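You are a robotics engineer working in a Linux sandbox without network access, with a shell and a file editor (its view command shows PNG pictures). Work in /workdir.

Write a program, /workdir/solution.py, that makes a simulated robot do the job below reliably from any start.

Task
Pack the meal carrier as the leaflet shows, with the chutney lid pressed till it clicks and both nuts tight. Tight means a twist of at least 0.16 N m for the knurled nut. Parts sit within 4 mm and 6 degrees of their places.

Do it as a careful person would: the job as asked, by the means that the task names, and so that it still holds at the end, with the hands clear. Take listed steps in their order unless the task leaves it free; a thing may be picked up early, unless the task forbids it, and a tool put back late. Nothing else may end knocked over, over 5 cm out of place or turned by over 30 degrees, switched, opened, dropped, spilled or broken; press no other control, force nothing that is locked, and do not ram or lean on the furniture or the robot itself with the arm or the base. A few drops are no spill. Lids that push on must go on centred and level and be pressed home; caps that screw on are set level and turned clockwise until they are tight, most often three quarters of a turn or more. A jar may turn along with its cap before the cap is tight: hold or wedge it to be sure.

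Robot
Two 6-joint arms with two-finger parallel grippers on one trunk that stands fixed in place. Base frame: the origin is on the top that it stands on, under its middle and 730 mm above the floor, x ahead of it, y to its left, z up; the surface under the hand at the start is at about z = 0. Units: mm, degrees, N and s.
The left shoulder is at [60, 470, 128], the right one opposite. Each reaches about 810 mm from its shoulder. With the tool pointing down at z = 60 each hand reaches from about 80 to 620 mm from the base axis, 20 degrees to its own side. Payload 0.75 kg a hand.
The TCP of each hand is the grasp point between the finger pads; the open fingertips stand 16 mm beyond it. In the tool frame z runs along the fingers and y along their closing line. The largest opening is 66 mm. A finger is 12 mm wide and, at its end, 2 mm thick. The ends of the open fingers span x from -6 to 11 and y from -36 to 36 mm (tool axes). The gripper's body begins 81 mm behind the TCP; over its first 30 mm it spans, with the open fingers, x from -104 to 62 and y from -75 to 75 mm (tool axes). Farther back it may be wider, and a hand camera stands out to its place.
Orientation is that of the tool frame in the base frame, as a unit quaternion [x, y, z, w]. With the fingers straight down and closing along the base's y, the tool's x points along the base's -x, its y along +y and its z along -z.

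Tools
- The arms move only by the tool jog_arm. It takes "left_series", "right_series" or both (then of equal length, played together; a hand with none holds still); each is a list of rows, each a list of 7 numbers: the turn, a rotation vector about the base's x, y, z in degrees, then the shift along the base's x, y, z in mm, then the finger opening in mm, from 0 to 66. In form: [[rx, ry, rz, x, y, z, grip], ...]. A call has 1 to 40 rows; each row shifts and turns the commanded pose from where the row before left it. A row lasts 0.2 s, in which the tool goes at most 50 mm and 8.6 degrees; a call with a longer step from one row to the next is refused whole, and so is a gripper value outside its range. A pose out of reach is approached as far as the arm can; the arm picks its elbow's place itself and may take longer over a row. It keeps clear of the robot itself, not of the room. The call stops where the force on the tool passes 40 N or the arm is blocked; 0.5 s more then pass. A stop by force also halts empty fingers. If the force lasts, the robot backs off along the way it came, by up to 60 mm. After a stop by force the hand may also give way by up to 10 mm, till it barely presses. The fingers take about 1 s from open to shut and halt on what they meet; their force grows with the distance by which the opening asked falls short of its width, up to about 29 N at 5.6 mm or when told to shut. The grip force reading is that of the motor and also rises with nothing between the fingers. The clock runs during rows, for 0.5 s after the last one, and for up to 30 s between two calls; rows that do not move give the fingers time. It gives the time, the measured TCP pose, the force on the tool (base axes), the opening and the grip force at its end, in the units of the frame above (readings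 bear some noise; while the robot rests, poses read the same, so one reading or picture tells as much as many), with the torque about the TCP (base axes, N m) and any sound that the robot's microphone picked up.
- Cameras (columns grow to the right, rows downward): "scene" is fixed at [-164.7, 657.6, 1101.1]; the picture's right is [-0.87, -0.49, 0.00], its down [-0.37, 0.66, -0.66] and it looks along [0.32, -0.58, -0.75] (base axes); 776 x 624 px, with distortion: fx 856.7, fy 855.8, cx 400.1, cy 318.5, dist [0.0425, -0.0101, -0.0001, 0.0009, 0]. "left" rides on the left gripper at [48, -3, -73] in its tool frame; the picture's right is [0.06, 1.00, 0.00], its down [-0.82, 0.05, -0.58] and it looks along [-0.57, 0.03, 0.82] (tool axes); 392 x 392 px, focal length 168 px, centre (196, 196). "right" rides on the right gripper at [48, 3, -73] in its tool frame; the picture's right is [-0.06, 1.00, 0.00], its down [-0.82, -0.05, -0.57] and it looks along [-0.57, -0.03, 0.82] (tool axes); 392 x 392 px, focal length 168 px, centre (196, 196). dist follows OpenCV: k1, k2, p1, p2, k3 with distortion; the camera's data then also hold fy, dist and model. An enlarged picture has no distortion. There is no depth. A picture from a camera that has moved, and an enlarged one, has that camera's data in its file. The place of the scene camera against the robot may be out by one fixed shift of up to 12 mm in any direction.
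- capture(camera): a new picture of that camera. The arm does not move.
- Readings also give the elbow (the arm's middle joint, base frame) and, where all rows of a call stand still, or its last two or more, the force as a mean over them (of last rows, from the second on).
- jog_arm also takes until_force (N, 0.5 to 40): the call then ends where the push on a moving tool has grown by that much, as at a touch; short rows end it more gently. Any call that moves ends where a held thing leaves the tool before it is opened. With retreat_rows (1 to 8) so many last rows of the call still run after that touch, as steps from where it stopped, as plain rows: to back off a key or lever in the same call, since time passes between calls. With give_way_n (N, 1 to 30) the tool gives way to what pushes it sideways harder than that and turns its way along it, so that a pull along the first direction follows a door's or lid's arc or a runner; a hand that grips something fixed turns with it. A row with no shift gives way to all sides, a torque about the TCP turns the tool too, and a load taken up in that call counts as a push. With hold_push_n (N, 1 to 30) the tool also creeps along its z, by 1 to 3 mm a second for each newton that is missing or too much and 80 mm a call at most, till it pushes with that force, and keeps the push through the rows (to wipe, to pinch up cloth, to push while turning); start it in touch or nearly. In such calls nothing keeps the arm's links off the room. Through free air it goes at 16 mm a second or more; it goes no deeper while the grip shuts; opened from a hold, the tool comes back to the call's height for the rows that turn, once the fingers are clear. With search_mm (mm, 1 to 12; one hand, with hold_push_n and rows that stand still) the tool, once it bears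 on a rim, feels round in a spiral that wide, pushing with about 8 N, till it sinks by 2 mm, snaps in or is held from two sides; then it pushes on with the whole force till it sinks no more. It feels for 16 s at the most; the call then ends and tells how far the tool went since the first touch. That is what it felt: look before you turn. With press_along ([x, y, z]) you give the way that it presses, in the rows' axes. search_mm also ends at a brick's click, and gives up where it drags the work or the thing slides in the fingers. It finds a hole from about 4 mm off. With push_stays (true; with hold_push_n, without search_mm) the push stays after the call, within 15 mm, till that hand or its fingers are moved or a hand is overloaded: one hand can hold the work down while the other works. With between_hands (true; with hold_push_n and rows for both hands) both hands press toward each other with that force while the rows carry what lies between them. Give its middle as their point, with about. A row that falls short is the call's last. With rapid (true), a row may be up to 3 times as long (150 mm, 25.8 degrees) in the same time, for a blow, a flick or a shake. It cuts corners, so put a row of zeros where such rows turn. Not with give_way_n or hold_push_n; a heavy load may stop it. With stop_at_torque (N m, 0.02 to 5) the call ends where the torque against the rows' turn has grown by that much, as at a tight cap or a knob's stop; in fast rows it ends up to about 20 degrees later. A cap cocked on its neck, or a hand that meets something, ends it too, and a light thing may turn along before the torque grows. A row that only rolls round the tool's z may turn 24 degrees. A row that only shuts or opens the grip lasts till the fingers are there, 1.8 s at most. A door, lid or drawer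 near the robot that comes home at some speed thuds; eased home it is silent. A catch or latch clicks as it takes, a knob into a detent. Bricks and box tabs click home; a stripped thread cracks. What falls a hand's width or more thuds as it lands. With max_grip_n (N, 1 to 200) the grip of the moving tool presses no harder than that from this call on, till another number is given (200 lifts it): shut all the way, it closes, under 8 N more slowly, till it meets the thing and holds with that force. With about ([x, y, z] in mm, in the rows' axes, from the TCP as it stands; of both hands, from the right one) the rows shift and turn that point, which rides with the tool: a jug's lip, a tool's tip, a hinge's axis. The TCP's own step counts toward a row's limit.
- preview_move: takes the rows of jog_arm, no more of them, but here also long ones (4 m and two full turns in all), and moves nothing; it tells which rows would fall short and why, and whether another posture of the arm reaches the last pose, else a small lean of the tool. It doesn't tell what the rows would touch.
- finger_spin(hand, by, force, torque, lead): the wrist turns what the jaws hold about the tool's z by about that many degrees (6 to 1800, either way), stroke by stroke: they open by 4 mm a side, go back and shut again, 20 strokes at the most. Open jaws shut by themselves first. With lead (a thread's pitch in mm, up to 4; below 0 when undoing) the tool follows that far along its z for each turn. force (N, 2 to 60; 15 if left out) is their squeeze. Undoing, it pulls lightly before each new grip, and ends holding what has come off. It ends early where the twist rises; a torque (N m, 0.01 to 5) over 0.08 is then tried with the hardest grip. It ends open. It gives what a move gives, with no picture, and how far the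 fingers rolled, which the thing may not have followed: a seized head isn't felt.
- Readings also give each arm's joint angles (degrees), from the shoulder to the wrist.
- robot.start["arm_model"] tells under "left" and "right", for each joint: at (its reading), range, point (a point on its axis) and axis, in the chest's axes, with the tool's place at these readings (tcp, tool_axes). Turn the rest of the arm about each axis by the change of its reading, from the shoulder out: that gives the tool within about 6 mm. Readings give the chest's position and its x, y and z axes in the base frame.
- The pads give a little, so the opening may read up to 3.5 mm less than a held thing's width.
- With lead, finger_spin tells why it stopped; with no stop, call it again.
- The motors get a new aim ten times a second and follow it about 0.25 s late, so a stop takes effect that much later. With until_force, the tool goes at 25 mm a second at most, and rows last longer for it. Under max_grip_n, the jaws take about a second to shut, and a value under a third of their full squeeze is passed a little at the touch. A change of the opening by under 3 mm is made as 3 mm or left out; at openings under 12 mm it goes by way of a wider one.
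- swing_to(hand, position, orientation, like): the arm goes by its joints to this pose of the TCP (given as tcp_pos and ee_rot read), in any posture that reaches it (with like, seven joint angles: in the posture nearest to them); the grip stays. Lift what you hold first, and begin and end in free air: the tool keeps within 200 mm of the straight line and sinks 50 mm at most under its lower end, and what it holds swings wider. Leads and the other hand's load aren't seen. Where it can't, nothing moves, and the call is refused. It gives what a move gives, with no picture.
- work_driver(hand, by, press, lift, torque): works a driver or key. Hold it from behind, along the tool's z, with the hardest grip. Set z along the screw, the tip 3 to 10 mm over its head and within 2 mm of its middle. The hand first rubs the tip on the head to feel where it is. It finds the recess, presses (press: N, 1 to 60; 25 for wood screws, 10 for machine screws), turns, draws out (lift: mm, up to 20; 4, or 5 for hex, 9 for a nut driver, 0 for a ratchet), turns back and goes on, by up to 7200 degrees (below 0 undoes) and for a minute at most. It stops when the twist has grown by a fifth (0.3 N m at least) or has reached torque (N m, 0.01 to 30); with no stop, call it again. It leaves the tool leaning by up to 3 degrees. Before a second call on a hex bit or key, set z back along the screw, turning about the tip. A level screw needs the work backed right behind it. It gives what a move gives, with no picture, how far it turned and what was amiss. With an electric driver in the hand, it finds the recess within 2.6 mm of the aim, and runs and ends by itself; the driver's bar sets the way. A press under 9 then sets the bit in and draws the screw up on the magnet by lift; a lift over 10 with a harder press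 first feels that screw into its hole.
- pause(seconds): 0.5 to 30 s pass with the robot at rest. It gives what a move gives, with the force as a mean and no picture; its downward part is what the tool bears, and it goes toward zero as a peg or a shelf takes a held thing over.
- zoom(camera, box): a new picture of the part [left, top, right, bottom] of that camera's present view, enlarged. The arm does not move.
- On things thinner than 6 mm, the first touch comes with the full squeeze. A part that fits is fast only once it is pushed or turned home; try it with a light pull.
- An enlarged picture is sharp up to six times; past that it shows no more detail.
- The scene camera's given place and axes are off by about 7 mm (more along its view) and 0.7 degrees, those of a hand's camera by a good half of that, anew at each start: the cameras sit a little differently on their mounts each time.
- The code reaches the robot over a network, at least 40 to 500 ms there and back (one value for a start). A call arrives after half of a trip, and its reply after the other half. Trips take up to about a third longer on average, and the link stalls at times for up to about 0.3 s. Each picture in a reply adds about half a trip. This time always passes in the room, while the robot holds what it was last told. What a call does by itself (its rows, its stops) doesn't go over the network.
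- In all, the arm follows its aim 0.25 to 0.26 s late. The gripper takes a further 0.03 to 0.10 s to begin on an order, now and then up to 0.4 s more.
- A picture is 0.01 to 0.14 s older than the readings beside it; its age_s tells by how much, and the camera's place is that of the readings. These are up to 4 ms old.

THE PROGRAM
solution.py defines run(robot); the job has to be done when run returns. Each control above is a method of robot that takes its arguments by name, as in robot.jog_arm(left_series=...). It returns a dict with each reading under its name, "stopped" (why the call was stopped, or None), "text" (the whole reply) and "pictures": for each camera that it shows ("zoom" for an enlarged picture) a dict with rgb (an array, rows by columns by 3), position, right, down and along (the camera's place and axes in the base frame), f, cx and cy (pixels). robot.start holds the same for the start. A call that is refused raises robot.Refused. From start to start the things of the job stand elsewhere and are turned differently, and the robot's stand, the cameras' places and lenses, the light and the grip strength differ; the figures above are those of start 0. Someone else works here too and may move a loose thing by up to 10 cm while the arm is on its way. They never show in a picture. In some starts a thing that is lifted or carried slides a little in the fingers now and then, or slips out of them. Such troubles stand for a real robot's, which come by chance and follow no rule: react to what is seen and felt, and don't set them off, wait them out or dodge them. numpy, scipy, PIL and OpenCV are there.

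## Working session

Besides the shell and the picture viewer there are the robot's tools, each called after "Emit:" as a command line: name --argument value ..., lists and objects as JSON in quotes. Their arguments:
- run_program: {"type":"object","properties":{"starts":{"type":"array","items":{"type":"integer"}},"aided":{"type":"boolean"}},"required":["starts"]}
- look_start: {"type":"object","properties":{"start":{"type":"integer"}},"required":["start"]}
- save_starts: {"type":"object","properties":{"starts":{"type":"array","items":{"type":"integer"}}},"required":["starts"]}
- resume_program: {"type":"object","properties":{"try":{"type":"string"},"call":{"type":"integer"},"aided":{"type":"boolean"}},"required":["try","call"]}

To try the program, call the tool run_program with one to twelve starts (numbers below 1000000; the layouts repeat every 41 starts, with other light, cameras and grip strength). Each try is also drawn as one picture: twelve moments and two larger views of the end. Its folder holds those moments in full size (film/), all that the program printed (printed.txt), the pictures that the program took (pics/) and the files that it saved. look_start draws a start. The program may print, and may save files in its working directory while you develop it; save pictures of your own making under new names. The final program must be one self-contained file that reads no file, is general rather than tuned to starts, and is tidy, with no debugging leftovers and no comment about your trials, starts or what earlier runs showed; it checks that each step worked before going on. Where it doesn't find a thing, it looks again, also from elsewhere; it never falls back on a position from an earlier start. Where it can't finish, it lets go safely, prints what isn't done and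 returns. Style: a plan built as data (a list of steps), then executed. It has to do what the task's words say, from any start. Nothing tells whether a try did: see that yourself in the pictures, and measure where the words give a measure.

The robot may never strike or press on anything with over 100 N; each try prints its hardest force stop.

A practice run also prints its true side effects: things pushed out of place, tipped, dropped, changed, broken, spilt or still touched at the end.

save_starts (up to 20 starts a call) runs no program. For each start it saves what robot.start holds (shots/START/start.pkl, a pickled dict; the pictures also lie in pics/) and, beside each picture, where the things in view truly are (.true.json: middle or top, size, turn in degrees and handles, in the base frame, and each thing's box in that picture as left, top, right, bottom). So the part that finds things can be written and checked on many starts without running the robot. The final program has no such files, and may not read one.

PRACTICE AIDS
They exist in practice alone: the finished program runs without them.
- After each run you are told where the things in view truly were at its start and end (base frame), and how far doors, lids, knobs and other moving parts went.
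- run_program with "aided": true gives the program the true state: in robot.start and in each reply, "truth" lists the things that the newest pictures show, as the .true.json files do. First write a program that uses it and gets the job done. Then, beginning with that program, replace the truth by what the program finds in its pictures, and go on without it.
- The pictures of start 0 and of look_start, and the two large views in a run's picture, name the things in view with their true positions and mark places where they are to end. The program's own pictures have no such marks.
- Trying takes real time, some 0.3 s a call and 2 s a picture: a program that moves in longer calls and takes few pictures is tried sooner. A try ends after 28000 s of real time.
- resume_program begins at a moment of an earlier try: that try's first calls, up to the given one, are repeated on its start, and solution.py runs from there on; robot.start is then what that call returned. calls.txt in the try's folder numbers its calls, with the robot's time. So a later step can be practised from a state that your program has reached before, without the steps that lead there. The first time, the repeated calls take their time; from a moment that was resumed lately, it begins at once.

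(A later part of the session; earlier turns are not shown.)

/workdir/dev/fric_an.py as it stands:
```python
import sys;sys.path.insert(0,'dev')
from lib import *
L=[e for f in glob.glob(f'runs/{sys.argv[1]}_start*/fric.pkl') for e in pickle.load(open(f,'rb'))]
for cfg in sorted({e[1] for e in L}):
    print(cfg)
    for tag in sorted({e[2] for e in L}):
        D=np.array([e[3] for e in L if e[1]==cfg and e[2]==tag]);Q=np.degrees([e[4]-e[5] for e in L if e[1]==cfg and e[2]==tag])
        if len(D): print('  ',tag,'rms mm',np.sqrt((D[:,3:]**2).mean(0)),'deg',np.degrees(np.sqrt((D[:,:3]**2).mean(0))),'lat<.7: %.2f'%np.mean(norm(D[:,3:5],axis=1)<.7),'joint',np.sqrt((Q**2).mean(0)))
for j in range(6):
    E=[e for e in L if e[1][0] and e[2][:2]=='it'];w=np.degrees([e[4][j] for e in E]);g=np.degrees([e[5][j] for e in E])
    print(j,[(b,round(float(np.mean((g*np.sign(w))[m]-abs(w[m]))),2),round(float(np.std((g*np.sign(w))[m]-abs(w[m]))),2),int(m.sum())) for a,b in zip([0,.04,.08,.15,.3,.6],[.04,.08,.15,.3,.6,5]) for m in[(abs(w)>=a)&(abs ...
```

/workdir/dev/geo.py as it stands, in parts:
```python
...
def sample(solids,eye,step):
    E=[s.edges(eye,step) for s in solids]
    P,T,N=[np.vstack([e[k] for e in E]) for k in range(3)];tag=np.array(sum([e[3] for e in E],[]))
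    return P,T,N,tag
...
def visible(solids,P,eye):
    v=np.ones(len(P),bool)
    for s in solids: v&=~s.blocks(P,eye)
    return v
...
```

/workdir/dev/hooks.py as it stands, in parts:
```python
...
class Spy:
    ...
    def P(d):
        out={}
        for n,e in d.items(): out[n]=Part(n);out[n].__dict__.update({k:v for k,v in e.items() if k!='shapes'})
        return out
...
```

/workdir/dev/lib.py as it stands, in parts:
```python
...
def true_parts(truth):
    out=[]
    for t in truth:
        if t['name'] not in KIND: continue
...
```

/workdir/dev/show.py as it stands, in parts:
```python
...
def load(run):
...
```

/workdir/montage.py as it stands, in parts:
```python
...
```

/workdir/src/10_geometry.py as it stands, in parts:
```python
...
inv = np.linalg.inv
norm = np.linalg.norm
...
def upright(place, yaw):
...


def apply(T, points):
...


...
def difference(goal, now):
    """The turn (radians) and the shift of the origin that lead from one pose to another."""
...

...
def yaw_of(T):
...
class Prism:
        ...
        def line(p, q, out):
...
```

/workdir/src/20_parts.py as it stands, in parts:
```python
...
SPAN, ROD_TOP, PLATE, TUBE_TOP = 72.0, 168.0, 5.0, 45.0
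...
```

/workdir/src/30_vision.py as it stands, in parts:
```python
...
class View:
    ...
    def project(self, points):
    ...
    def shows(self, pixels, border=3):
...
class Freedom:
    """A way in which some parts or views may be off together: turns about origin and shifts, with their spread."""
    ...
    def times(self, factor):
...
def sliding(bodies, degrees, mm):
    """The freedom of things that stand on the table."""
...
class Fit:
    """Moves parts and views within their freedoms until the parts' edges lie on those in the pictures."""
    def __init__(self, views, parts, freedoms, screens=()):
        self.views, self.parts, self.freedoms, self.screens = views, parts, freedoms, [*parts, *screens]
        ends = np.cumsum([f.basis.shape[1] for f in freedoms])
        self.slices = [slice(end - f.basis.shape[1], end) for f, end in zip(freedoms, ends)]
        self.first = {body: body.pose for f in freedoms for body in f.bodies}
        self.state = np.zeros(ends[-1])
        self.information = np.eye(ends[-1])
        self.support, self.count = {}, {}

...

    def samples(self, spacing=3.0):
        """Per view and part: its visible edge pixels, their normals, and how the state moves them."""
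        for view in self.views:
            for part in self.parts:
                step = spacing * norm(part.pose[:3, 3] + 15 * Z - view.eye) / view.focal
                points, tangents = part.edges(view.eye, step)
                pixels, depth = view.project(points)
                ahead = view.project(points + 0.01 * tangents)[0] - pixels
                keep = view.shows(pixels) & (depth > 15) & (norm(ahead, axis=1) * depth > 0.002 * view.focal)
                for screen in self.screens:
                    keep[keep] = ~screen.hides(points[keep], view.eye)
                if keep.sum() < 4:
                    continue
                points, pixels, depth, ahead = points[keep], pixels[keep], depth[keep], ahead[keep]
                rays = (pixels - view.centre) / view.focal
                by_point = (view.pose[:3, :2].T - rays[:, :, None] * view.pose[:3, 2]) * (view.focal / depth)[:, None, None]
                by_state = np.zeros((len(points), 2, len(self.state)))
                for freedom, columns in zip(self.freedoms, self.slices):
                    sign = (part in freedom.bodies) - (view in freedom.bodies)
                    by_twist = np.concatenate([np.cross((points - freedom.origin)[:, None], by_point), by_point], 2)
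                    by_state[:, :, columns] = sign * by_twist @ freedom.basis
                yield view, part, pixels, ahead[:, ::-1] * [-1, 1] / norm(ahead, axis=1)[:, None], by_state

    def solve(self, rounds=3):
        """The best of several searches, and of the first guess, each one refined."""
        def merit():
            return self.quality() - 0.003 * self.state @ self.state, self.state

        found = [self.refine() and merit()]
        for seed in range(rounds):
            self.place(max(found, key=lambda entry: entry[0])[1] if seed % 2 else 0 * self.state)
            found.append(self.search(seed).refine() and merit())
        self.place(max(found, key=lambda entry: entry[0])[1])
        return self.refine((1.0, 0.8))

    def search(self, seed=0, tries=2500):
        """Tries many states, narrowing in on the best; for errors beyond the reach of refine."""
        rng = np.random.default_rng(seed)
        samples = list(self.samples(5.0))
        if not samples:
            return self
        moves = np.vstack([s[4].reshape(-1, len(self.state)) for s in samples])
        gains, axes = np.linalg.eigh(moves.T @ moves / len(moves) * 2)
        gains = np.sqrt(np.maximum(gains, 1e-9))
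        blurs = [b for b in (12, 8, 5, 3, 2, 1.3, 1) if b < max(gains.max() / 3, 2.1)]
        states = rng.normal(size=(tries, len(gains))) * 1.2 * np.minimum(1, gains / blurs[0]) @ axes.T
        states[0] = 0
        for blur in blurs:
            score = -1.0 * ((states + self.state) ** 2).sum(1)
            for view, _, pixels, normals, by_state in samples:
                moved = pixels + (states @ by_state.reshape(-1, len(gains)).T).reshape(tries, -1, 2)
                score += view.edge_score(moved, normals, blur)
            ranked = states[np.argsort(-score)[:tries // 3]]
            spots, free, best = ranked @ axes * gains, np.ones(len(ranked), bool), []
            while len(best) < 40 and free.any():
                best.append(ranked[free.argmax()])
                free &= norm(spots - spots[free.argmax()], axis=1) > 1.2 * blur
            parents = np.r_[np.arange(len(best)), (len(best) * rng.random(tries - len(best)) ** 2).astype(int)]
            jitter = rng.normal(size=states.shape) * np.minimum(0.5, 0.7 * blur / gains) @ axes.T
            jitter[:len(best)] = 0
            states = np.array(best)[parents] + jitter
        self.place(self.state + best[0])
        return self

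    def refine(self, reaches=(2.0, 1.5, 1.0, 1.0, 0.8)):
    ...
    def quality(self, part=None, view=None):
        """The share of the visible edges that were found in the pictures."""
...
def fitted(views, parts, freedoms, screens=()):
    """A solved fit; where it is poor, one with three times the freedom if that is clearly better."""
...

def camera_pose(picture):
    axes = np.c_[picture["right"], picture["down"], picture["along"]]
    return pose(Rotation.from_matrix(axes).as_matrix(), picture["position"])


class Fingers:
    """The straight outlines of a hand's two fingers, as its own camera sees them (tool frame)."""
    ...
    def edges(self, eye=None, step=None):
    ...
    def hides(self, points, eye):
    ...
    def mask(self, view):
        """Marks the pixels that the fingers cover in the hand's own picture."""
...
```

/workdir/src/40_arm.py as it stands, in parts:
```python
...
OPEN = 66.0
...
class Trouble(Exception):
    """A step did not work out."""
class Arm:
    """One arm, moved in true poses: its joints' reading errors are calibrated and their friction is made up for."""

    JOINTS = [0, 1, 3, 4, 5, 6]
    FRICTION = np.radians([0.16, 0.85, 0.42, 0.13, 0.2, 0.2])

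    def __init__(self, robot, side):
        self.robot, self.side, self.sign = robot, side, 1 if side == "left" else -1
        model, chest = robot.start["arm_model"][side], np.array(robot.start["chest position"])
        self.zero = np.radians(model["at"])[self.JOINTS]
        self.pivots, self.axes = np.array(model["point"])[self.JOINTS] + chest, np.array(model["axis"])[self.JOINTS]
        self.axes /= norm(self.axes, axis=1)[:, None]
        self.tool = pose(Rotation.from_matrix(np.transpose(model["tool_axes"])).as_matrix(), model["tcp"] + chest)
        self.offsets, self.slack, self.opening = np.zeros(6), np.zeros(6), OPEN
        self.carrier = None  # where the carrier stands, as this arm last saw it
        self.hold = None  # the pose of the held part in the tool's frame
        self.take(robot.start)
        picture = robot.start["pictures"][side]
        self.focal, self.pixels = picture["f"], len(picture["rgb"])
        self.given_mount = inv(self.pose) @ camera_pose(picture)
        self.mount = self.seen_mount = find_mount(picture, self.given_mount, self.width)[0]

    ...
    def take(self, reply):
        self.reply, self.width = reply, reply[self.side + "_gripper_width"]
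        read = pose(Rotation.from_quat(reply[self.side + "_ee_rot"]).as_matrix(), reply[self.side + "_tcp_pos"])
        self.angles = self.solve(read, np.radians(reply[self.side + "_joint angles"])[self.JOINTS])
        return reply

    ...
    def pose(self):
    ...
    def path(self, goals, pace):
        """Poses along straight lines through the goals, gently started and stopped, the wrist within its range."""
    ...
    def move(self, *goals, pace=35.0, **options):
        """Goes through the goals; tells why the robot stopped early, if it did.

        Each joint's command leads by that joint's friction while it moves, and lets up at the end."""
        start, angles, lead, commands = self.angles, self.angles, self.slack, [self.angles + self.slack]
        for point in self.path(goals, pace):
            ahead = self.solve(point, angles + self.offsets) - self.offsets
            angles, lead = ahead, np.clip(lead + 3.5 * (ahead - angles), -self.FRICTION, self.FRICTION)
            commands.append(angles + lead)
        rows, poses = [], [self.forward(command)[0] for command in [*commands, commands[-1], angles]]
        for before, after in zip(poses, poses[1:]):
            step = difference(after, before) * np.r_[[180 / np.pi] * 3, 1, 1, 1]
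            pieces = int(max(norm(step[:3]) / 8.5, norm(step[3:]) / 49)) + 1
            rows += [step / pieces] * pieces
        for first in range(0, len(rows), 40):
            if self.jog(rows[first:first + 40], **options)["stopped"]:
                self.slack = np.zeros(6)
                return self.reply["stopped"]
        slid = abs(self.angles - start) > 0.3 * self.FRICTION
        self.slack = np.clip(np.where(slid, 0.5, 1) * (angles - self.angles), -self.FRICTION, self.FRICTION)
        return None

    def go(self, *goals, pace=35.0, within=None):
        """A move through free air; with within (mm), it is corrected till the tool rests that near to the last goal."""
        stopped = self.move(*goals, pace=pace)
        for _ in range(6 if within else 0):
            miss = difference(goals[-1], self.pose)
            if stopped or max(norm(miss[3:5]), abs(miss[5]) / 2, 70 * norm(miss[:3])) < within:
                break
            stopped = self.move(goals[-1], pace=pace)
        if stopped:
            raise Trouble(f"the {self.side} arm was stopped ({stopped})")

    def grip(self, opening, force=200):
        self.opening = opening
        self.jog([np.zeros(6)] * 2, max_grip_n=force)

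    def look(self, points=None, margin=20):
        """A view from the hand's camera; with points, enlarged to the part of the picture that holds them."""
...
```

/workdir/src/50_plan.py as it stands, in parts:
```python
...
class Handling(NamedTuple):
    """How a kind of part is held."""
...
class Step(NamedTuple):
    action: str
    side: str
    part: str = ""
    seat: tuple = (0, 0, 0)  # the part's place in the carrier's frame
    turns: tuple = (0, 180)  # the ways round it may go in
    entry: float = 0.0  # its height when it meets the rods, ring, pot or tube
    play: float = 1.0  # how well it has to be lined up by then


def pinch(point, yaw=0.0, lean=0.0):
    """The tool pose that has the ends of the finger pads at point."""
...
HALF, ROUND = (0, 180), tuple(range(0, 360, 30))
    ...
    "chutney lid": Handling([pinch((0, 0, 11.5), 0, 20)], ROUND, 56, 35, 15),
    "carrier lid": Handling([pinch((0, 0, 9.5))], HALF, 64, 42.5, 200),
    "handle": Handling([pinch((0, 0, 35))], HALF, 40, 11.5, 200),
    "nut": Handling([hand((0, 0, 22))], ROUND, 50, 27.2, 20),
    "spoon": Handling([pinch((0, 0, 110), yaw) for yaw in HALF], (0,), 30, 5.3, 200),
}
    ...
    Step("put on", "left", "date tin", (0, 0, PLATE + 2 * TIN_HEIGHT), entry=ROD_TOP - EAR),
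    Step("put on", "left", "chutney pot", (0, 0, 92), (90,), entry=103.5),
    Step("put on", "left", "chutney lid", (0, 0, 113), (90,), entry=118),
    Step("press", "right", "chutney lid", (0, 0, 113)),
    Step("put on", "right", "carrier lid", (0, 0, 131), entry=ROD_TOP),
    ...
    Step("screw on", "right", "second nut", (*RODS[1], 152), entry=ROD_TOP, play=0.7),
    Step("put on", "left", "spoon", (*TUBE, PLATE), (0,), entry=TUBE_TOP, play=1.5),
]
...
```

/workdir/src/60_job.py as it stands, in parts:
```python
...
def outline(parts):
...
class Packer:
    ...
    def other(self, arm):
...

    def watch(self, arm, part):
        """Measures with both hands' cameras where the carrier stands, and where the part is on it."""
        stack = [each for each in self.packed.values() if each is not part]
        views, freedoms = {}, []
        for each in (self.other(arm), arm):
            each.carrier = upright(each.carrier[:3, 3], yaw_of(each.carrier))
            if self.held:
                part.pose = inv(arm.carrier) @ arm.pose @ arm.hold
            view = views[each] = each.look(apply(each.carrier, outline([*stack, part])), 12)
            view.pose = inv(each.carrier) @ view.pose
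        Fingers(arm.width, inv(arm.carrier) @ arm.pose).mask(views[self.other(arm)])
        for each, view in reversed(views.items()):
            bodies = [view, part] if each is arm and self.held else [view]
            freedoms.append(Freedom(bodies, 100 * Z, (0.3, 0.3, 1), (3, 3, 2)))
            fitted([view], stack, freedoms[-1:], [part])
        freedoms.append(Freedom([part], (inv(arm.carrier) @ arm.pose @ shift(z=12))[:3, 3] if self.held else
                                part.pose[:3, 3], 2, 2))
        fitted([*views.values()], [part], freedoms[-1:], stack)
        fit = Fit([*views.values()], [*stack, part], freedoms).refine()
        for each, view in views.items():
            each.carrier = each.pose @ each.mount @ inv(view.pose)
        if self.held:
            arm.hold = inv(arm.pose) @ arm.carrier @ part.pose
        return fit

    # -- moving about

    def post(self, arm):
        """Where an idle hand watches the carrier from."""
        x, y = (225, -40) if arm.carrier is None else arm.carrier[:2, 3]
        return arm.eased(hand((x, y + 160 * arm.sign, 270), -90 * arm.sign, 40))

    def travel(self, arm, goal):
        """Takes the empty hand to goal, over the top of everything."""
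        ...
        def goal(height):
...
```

```bash
cd /workdir; python dev/fric_an.py 011 | cut -c1-200; python - <<'E'
import sys;sys.path.insert(0,'dev')
from lib import *
for f in glob.glob('runs/011_start*/fric.pkl'):
  L=pickle.load(open(f,'rb'))
  for side in('left','right'):
    E=[e for e in L if e[0]==side and e[1][0]==2]
    w=np.degrees([e[4] for e in E]);g=np.degrees([e[5] for e in E]);r=(g-w)*np.sign(w)
    print(f[5:15],side,[ '%.2f±%.2f'%(r[abs(w[:,j])>.1,j].mean(),r[abs(w[:,j])>.1,j].std()) for j in range(6)])
E
```

```text
(1, 4, 0)
   dn0 rms mm [0.43 1.14 1.91] deg [0.33 0.15 0.05] lat<.7: 0.29 joint [0.05 0.1  0.35 0.07 0.26 0.07]
   dn1 rms mm [0.55 1.36 2.41] deg [0.31 0.13 0.12] lat<.7: 0.29 joint [0.08 0.27 0.42 0.11 0.27 0.16]
   dn2 rms mm [0.99 1.42 2.44] deg [0.33 0.15 0.23] lat<.7: 0.12 joint [0.11 0.35 0.32 0.12 0.24 0.25]
   it0 rms mm [0.91 1.36 2.31] deg [0.24 0.19 0.2 ] lat<.7: 0.08 joint [0.13 0.36 0.39 0.18 0.26 0.25]
   it1 rms mm [0.79 0.71 2.04] deg [0.29 0.19 0.21] lat<.7: 0.29 joint [0.1  0.26 0.18 0.16 0.21 0.24]
   it2 rms mm [0.72 0.67 2.39] deg [0.31 0.16 0.19] lat<.7: 0.46 joint [0.08 0.23 0.2  0.1  0.24 0.18]
   it3 rms mm [0.65 0.72 1.92] deg [0.27 0.18 0.18] lat<.7: 0.46 joint [0.08 0.21 0.13 0.12 0.21 0.21]
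(1, 4, 0.5)
   dn0 rms mm [0.44 1.2  2.27] deg [0.34 0.14 0.08] lat<.7: 0.29 joint [0.03 0.1  0.39 0.06 0.21 0.1 ]
   dn1 rms mm [0.63 1.15 2.12] deg [0.21 0.18 0.11] lat<.7: 0.42 joint [0.12 0.22 0.39 0.19 0.25 0.19]
   dn2 rms mm [0.98 1.17 1.37] deg [0.19 0.16 0.11] lat<.7: 0.33 joint [0.12 0.3  0.34 0.13 0.17 0.15]
   it0 rms mm [0.91 1.35 2.23] deg [0.22 0.14 0.21] lat<.7: 0.08 joint [0.13 0.35 0.51 0.12 0.32 0.2 ]
   it1 rms mm [0.65 1.04 1.31] deg [0.24 0.12 0.17] lat<.7: 0.25 joint [0.08 0.26 0.33 0.1  0.18 0.2 ]
   it2 rms mm [0.45 0.89 1.19] deg [0.2  0.11 0.17] lat<.7: 0.46 joint [0.06 0.23 0.24 0.12 0.2  0.17]
   it3 rms mm [0.43 0.8  1.37] deg [0.24 0.15 0.15] lat<.7: 0.71 joint [0.06 0.21 0.24 0.11 0.23 0.17]
(2, 2, 0.5)
   dn0 rms mm [0.32 0.82 2.25] deg [0.25 0.12 0.05] lat<.7: 0.58 joint [0.04 0.12 0.42 0.06 0.26 0.05]
   dn1 rms mm [0.52 0.98 1.91] deg [0.18 0.11 0.09] lat<.7: 0.42 joint [0.06 0.16 0.39 0.1  0.28 0.11]
   dn2 rms mm [0.66 1.18 1.34] deg [0.18 0.11 0.13] lat<.7: 0.17 joint [0.04 0.28 0.39 0.09 0.2  0.15]
   it0 rms mm [0.94 1.37 1.55] deg [0.22 0.14 0.15] lat<.7: 0.21 joint [0.1  0.33 0.45 0.11 0.27 0.17]
   it1 rms mm [0.63 0.97 1.28] deg [0.19 0.1  0.13] lat<.7: 0.17 joint [0.08 0.25 0.32 0.06 0.21 0.15]
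   it2 rms mm [0.53 0.79 1.1 ] deg [0.22 0.11 0.11] lat<.7: 0.25 joint [0.07 0.17 0.27 0.08 0.23 0.13]
   it3 rms mm [0.55 0.83 1.11] deg [0.2  0.09 0.17] lat<.7: 0.21 joint [0.05 0.17 0.19 0.06 0.2  0.16]
(2, 4, 0.5)
   dn0 rms mm [0.5  1.08 2.58] deg [0.29 0.14 0.05] lat<.7: 0.50 joint [0.04 0.12 0.53 0.06 0.3  0.07]
   dn1 rms mm [0.54 0.71 2.22] deg [0.19 0.14 0.15] lat<.7: 0.42 joint [0.06 0.16 0.33 0.11 0.22 0.15]
   dn2 rms mm [0.86 1.49 2.08] deg [0.25 0.15 0.17] lat<.7: 0.08 joint [0.08 0.21 0.45 0.11 0.21 0.18]
   it0 rms mm [0.78 1.1  2.  ] deg [0.29 0.15 0.14] lat<.7: 0.42 joint [0.1  0.32 0.36 0.08 0.21 0.14]
   it1 rms mm [0.81 1.05 1.73] deg [0.24 0.16 0.15] lat<.7: 0.25 joint [0.09 0.28 0.26 0.14 0.16 0.19]
   it2 rms mm [0.63 0.59 1.82] deg [0.27 0.12 0.2 ] lat<.7: 0.46 joint [0.06 0.26 0.2  0.09 0.2  0.19]
   it3 rms mm [0.47 0.75 1.44] deg [0.22 0.1  0.15] lat<.7: 0.46 joint [0.05 0.22 0.2  0.1  0.18 0.17]
(2, 8, 0.8)
   dn0 rms mm [0.42 0.95 2.34] deg [0.3  0.15 0.04] lat<.7: 0.33 joint [0.03 0.11 0.41 0.06 0.24 0.05]
   dn1 rms mm [0.53 1.07 1.63] deg [0.25 0.1  0.11] lat<.7: 0.62 joint [0.08 0.15 0.32 0.1  0.17 0.15]
   dn2 rms mm [0.65 1.65 1.4 ] deg [0.24 0.11 0.14] lat<.7: 0.12 joint [0.07 0.26 0.41 0.08 0.13 0.18]
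   it0 rms mm [0.86 1.62 1.68] deg [0.23 0.15 0.2 ] lat<.7: 0.17 joint [0.11 0.44 0.47 0.09 0.23 0.19]
   it1 rms mm [0.72 0.95 2.49] deg [0.3  0.13 0.11] lat<.7: 0.25 joint [0.08 0.39 0.27 0.07 0.21 0.13]
   it2 rms mm [0.59 0.74 2.34] deg [0.36 0.17 0.09] lat<.7: 0.38 joint [0.07 0.36 0.23 0.08 0.17 0.11]
   it3 rms mm [0.54 0.82 2.52] deg [0.33 0.17 0.08] lat<.7: 0.42 joint [0.06 0.29 0.26 0.07 0.17 0.1 ]
0 [(0.04, -0.01, 0.04, 151), (0.08, -0.01, 0.07, 85), (0.15, -0.05, 0.08, 112), (0.3, -0.04, 0.1, 65), (0.6, -0.02, 0.12, 39), (5, 0.01, 0.12, 28)]
1 [(0.04, -0.04, 0.07, 51), (0.08, -0.06, 0.05, 47), (0.15, -0.09, 0.07, 82), (0.3, -0.16, 0.11, 115), (0.6, -0.33, 0.18, 106), (5, -0.34, 0.36, 79)]
2 [(0.04, -0.04, 0.12, 39), (0.08, -0.01, 0.13, 33), (0.15, -0.03, 0.2, 72), (0.3, -0.12, 0.18, 118), (0.6, -0.19, 0.27, 114), (5, -0.17, 0.42, 104)]
3 [(0.04, 0.01, 0.08, 158), (0.08, 0.0, 0.1, 120), (0.15, 0.0, 0.11, 131), (0.3, 0.03, 0.13, 60), (0.6, 0.02, 0.18, 10)]
4 [(0.04, 0.03, 0.19, 71), (0.08, 0.03, 0.16, 53), (0.15, 0.03, 0.21, 71), (0.3, 0.03, 0.22, 129), (0.6, 0.06, 0.23, 97), (5, 0.09, 0.25, 59)]
5 [(0.04, -0.01, 0.1, 77), (0.08, -0.02, 0.13, 70), (0.15, 0.05, 0.17, 101), (0.3, 0.02, 0.2, 120), (0.6, 0.06, 0.21, 81), (5, 0.04, 0.19, 31)]
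011_start8 left ['-0.00±0.10', '-0.22±0.30', '-0.01±0.47', '-0.01±0.11', '0.02±0.26', '0.02±0.18']
011_start8 right ['-0.07±0.10', '-0.16±0.20', '-0.05±0.32', '-0.01±0.13', '0.03±0.22', '0.01±0.16']
011_start7 left ['-0.08±0.08', '-0.24±0.22', '-0.04±0.37', '0.04±0.08', '0.02±0.22', '-0.01±0.18']
011_start7 right ['-0.02±0.09', '-0.12±0.14', '-0.07±0.26', '-0.02±0.10', '0.00±0.17', '0.03±0.21']
```

```bash
cd /workdir; sed -n '/STEP 9/,/STEP 10/p' runs/013_start1/log.txt | grep -E "zoom|capt|watch|slip" | cut -c1-330 | tail -24; python dev/show.py 013 3 1.3 294 295 298 299 301 302
```

```text
 #269 zoom right [45, 0, 364, 319]
 #273 zoom left [110, 14, 280, 184]
 #274 zoom right [65, 0, 343, 278]
watch carrier lid [ -2.2   1.4 176.4] tilt [-1.1 -0.5] yaw 0.2 | l:frame=0.64/457 l:ricetin=0.62/212 l:lentiltin=0.52/235 l:datetin=0.61/438 l:chutneypo=0.43/58 l:chutneyli=0.61/78 l:carrierli=0.21/356 r:carrierli=0.90/402
      l rot [ 0.2 -0.2  0.2] mm [-0.2 -0.7 -0.6] r rot [-0.5 -0.1 -0.1] mm [-0.1  0.5  0.4] slip rot [-0.2  0.1 -0. ] mm [-0.5  0.3  0. ]
 #283 zoom left [111, 14, 277, 180]
 #284 zoom right [64, 0, 343, 279]
watch carrier lid [ -0.4   0.1 169.7] tilt [-0.2 -0.2] yaw 0.4 | l:frame=0.72/445 l:ricetin=0.65/216 l:lentiltin=0.65/236 l:datetin=0.39/424 l:chutneypo=0.31/59 l:chutneyli=0.58/71 l:carrierli=0.25/374 r:frame=0.50/10 r:carrierli=0.90/402
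      l rot [-1.1  0.2 -0.2] mm [ 0.3  0.8 -0.3] r rot [-0.2  0.  -0.5] mm [ 0.8 -1.8 -0.2] slip rot [0.2 0.1 0. ] mm [-0.  0.  0.]
 #287 zoom left [115, 14, 273, 172]
 #288 zoom right [61, 0, 346, 285]
watch carrier lid [  1.8  -0.2 156.1] tilt [ 0.3 -0.4] yaw 0.0 | l:frame=0.67/480 l:ricetin=0.60/225 l:lentiltin=0.71/250 l:datetin=0.41/426 l:chutneypo=0.30/62 l:chutneyli=0.29/38 l:carrierli=0.37/357 r:frame=0.84/20 r:datetin=0.51/10 r:carrierli=0.90/372
      l rot [ 0.1  0.2 -0.2] mm [ 0.3 -0.2 -0.1] r rot [ 0.1  0.3 -0.1] mm [ 2.1 -0.7 -1.2] slip rot [-0.  -0.1 -0. ] mm [ 0. -0.  0.]
 #291 zoom left [118, 14, 272, 168]
 #292 zoom right [48, 0, 358, 310]
watch carrier lid [ -1.   -1.1 128.6] tilt [-0.1  0.5] yaw 1.2 | l:frame=0.70/492 l:ricetin=0.68/230 l:lentiltin=0.65/254 l:datetin=0.34/266 l:carrierli=0.35/299 r:frame=0.69/39 r:datetin=0.98/109 r:carrierli=0.90/346
      l rot [ 0.  -0.4  0.3] mm [-0.4 -0.1 -0.1] r rot [-0.5 -0.1 -1.1] mm [-0.8 -1.6  7.9] slip rot [ 0. -0. -0.] mm [-0. -0.  0.]
 #301 zoom left [118, 14, 272, 168]
 #302 zoom right [43, 0, 368, 325]
watch carrier lid [ -1.1  -1.1 127.8] tilt [2.5 1.3] yaw 1.0 | l:frame=0.69/502 l:ricetin=0.66/229 l:lentiltin=0.71/254 l:datetin=0.23/327 l:carrierli=0.34/255 r:frame=0.54/40 r:datetin=0.67/162 r:carrierli=0.67/275
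      l rot [ 0.4  0.  -1.1] mm [ 0.5 -0.9  0.3] r rot [ 0.3  0.3 -0.7] mm [-0.5 -1.4 -0.5] slip rot [ 1.6 -2.2  0.5] mm [ 0.4 -0.1  0.2]
 #306 zoom left [119, 15, 273, 169]
 #307 zoom right [134, 41, 266, 173]
watch carrier lid [  0.    1.2 130.9] tilt [-0.   0.2] yaw 0.0 | l:frame=0.69/503 l:ricetin=0.61/228 l:lentiltin=0.59/254 l:datetin=0.39/297 l:carrierli=0.72/417 r:frame=0.92/463 r:ricetin=0.75/264 r:lentiltin=0.87/312 r:datetin=0.44/229 r:carrierli=0.87/498Traceback (most recent call last):
  File "/workdir/dev/show.py", line 14, in <module>
    raw=a.endswith('r');v=V[int(a.rstrip('r'))]
                          ~^^^^^^^^^^^^^^^^^^^^
KeyError: 294
```

```bash
cd /workdir; python dev/show.py 013 3 1.3 283r 283 284 291r 291 292
```

```text
(no output)
```

View /tmp/m.png

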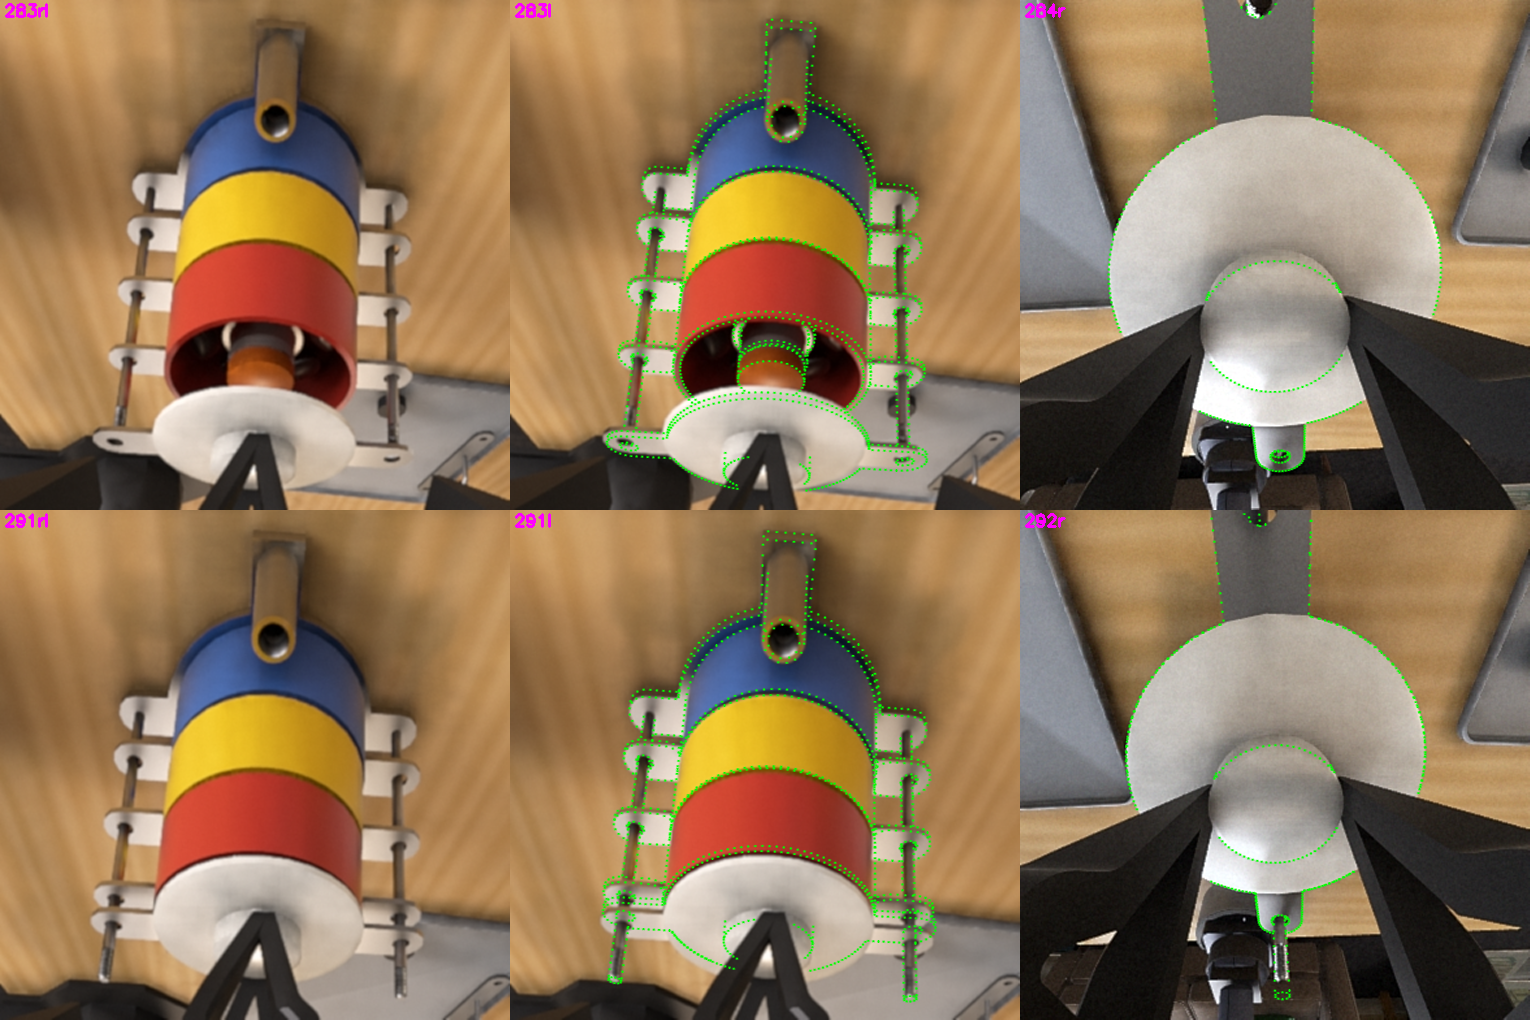

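```bash
cd /workdir; python - <<'E'
v=open('src/30_vision.py').read()
i=v.index('    def samples(self');j=v.index('    def solve(self')
v=v[:i]+'''    def visible(self, spacing):
        """Per view and part: the edge points and tangents that it shows, in the part's frame."""
        if any(norm(difference(body.pose, old) * [100, 100, 100, 1, 1, 1]) > 3 for body, old in self.sighted.items()):
            self.sighted, self.sights = {body: body.pose for body in self.first}, {}
        if spacing not in self.sights:
            self.sights[spacing] = []
            for view in self.views:
                found = [part.edges(view.eye, spacing * norm(part.pose[:3, 3] + 15 * Z - view.eye) / view.focal)
                         for part in self.parts]
                points, tangents = (np.vstack(each) for each in zip(*found))
                owner = np.repeat(np.arange(len(found)), [len(each[0]) for each in found])
                pixels, depth = view.project(points)
                ahead = view.project(points + 0.01 * tangents)[0] - pixels
                keep = view.shows(pixels) & (depth > 15) & (norm(ahead, axis=1) * depth > 0.002 * view.focal)
                for screen in self.screens:
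                    keep[keep] = ~screen.hides(points[keep], view.eye)
                for index, part in enumerate(self.parts):
                    own = keep & (owner == index)
                    if own.sum() >= 4:
                        local = apply(inv(part.pose), points[own]), tangents[own] @ part.pose[:3, :3]
                        self.sights[spacing].append((view, part, *local))
        return self.sights[spacing]

    def samples(self, spacing=3.0):
        """Per view and part: its visible edge pixels, their normals, and how the state moves them."""
        for view, part, points, tangents in self.visible(spacing):
            points = apply(part.pose, points)
            pixels, depth = view.project(points)
            rays = (pixels - view.centre) / view.focal
            by_point = (view.pose[:3, :2].T - rays[:, :, None] * view.pose[:3, 2]) * (view.focal / depth)[:, None, None]
            ahead = np.einsum("nij,nj->ni", by_point, tangents @ part.pose[:3, :3].T)
            by_state = np.zeros((len(points), 2, len(self.state)))
            for freedom, columns in zip(self.freedoms, self.slices):
                sign = (part in freedom.bodies) - (view in freedom.bodies)
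                if sign:
                    by_twist = np.concatenate([np.cross((points - freedom.origin)[:, None], by_point), by_point], 2)
                    by_state[:, :, columns] = sign * by_twist @ freedom.basis
            yield view, part, pixels, ahead[:, ::-1] * [-1, 1] / norm(ahead, axis=1)[:, None], by_state

'''+v[j:]
v=v.replace('''        self.state = np.zeros(ends[-1])
''','''        self.sighted, self.sights = dict(self.first), {}
        self.state = np.zeros(ends[-1])
''')
v=v.replace('''        samples = list(self.samples(5.0))
''','''        samples = [sample for sample in self.samples(5.0) if sample[4].any()]
''')
v=v.replace('''def camera_pose(picture):''','''def measure(across, own, stack, part, pads=None):
    """Fits two hands' views to the carrier's stack, and the part to both; pads is where the own hand holds it."""
    held = pads is not None
    watcher = Freedom([across], 100 * Z, (0.3, 0.3, 1), (3, 3, 2))
    worker = Freedom([own, part] if held else [own], 100 * Z, (0.3, 0.3, 1), (3, 3, 2))
    loose = Freedom([part], pads if held else part.pose[:3, 3], 2, 2)
    views, parts = [across, own], [*stack, part]
    fitted([across], stack, [watcher], [part])
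    if held:
        Fit([own], [part], [loose.times(0.6)], stack).solve()
    for _ in range(2):
        fitted(views if held else [own], parts if held else stack, [worker], [] if held else [part])
        fitted(views, [part], [loose], stack)
        play = [sliding([each], 0.3, 0.4) for each in stack[1:]]
        fit = Fit(views, parts, [watcher, worker, loose, *play]).refine()
        if fit.quality(part, across) > 0.6:
            break
    return fit


def camera_pose(picture):''')
open('src/30_vision.py','w').write(v)

a=open('src/40_arm.py').read()
a=a.replace("FRICTION = np.radians([0.16, 0.85, 0.42, 0.13, 0.2, 0.2])","FRICTION = np.radians([0.2, 0.95, 0.45, 0.13, 0.2, 0.2])")
a=a.replace('''        self.offsets, self.slack, self.opening = np.zeros(6), np.zeros(6), OPEN
''','''        self.offsets, self.slack, self.friction = np.zeros(6), np.zeros(6), self.FRICTION
        self.opening, self.heard = OPEN, ""
''')
a=a.replace("np.clip(lead + 3.5 * (ahead - angles), -self.FRICTION, self.FRICTION)","np.clip(lead + 3.5 * (ahead - angles), -self.friction, self.friction)")
a=a.replace('''        read = pose(''','''        self.heard += "".join(line for line in reply["text"].splitlines() if line.startswith("heard"))
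        read = pose(''')
i=a.index('    def go(self');j=a.index('    def grip(self')
a=a[:i]+'''    def go(self, *goals, pace=35.0, within=None):
        """A move through free air; with within (mm), it is corrected till the tool rests that near to the last goal."""
        stopped = self.move(*goals, pace=pace)
        for _ in range(8 if within else 0):
            miss = difference(goals[-1], self.pose)
            if stopped or max(norm(miss[3:5]), 70 * norm(miss[:3])) < within and abs(miss[5]) < max(2 * within, 2):
                break
            target = self.solve(goals[-1], self.angles + self.offsets) - self.offsets
            way = np.sign(target - self.angles) * (abs(target - self.angles) > 0.3 * self.FRICTION)
            stopped = self.move(goals[-1], pace=pace)
            self.friction = np.clip(self.friction + 0.4 * way * (target - self.angles), *np.outer((0.6, 1.8), self.FRICTION))
        if stopped:
            raise Trouble(f"the {self.side} arm was stopped ({stopped})")

'''+a[j:]
open('src/40_arm.py','w').write(a)

p=open('src/50_plan.py').read()
p=p.replace('''Handling([pinch((0, 0, 9.5))], HALF''','''Handling([pinch((0, 0, 9.5), 90)], HALF''').replace("pinch((0, 0, 110), yaw)","pinch((0, 0, 113), yaw)")
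p=p.replace('''(0, 0, 92), (90,)''','''(0, 0, 93), (90,)''').replace("(0, 0, 113), (90,), entry=118","(0, 0, 115), (90,), entry=119").replace('''"chutney lid", (0, 0, 113)),''','''"chutney lid", (0, 0, 115)),''')
p=p.replace('''lined up by then
''','''lined up by then
    aim: float = -3.0  # how far over its seat the hand aims when it sets the part down
''').replace("entry=TUBE_TOP, play=1.5)","entry=TUBE_TOP, play=1.5, aim=6)").replace("entry=119),","entry=119, aim=-5),")
open('src/50_plan.py','w').write(p)

s=open('src/60_job.py').read()
i=s.index('    def watch(self');j=s.index('    # -- moving about')
s=s[:i]+'''    def watch(self, arm, part):
        """Measures with both hands' cameras where the carrier stands, and where the part is on it."""
        stack, both = [each for each in self.packed.values() if each is not part], (self.other(arm), arm)
        for each in both:
            each.carrier = upright(each.carrier[:3, 3], yaw_of(each.carrier))
        if self.held:
            part.pose = inv(arm.carrier) @ arm.pose @ arm.hold
        views = [each.look(apply(each.carrier, outline([*stack, part])), 12) for each in both]
        for each, view in zip(both, views):
            view.pose = inv(each.carrier) @ view.pose
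        tool = inv(arm.carrier) @ arm.pose
        Fingers(arm.width, tool).mask(views[0])
        if self.held:
            part.pose = tool @ arm.hold
        fit = measure(*views, stack, part, apply(tool, 12 * Z) if self.held else None)
        for each, view in zip(both, views):
            each.carrier = each.pose @ each.mount @ inv(view.pose)
        if self.held:
            arm.hold = inv(arm.pose) @ arm.carrier @ part.pose
        return fit

'''+s[j:]
open('src/60_job.py','w').write(s)
E
cat > /tmp/f.py <<'E'
import sys,time;sys.path.insert(0,'/workdir/dev')
from show import *
V=load('013');rng=np.random.default_rng(0)
for n in (273,283,287,291,301,320,330):
    a,o=V[n],V[n+1];P={p.name:p for p in o.parts};part=P.pop('carrier lid' if n<310 else 'handle');stack=list(P.values())
    if n==273: L0=None
    tool=o.pose@inv(o.e['first'])@o.e['tool'];t=time.process_time()
    f=measure(a,o,stack,part,apply(tool,12*Z))
    T={p.kind:p for p in true_parts(o.e['truth'])}
    print(n,part.pose[:3,3],(inv(T['frame'].pose)@T[part.kind].pose)[:3,3] if 'frame' in T else '',round(f.quality(part,a),2),round(f.quality(part,o),2),[round(f.quality(p),2) for p in stack],round(time.process_time()-t,1))
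E
python /tmp/f.py
```

```text
273 [ -0.14  -4.23 175.92] [  0.   -0.6 174. ] 0.71 0.9 [0.63, 0.64, 0.73, 0.69, 0.51, 0.61] 3.6
283 [  1.19  -2.4  168.9 ] [  1.   -0.6 168. ] 0.72 0.89 [0.7, 0.68, 0.75, 0.37, 0.32, 0.67] 3.8
287 [  1.54  -1.24 154.29] [  1.    0.4 153. ] 0.7 0.9 [0.72, 0.63, 0.72, 0.42, 0.33, 0.39] 4.0
291 [ -0.55  -0.24 133.99] [ -1.    0.4 134. ] 0.75 0.89 [0.74, 0.64, 0.72, 0.44, 0.0, 0.0] 3.3
301 [ -1.13  -0.11 127.16] [  0.74   1.42 130.  ] 0.32 0.84 [0.64, 0.65, 0.73, 0.6, 0.0, 0.0] 6.1
320 [ -0.13  -1.99 180.87] [ -1.21  -1.62 179.  ] 0.78 0.94 [0.72, 0.69, 0.68, 0.45, 0.0, 0.0, 0.87] 2.9
330 [ -1.07   0.29 172.42] [ -1.24   0.38 172.  ] 0.82 0.93 [0.75, 0.68, 0.64, 0.42, 0.0, 0.0, 0.86] 2.0
```

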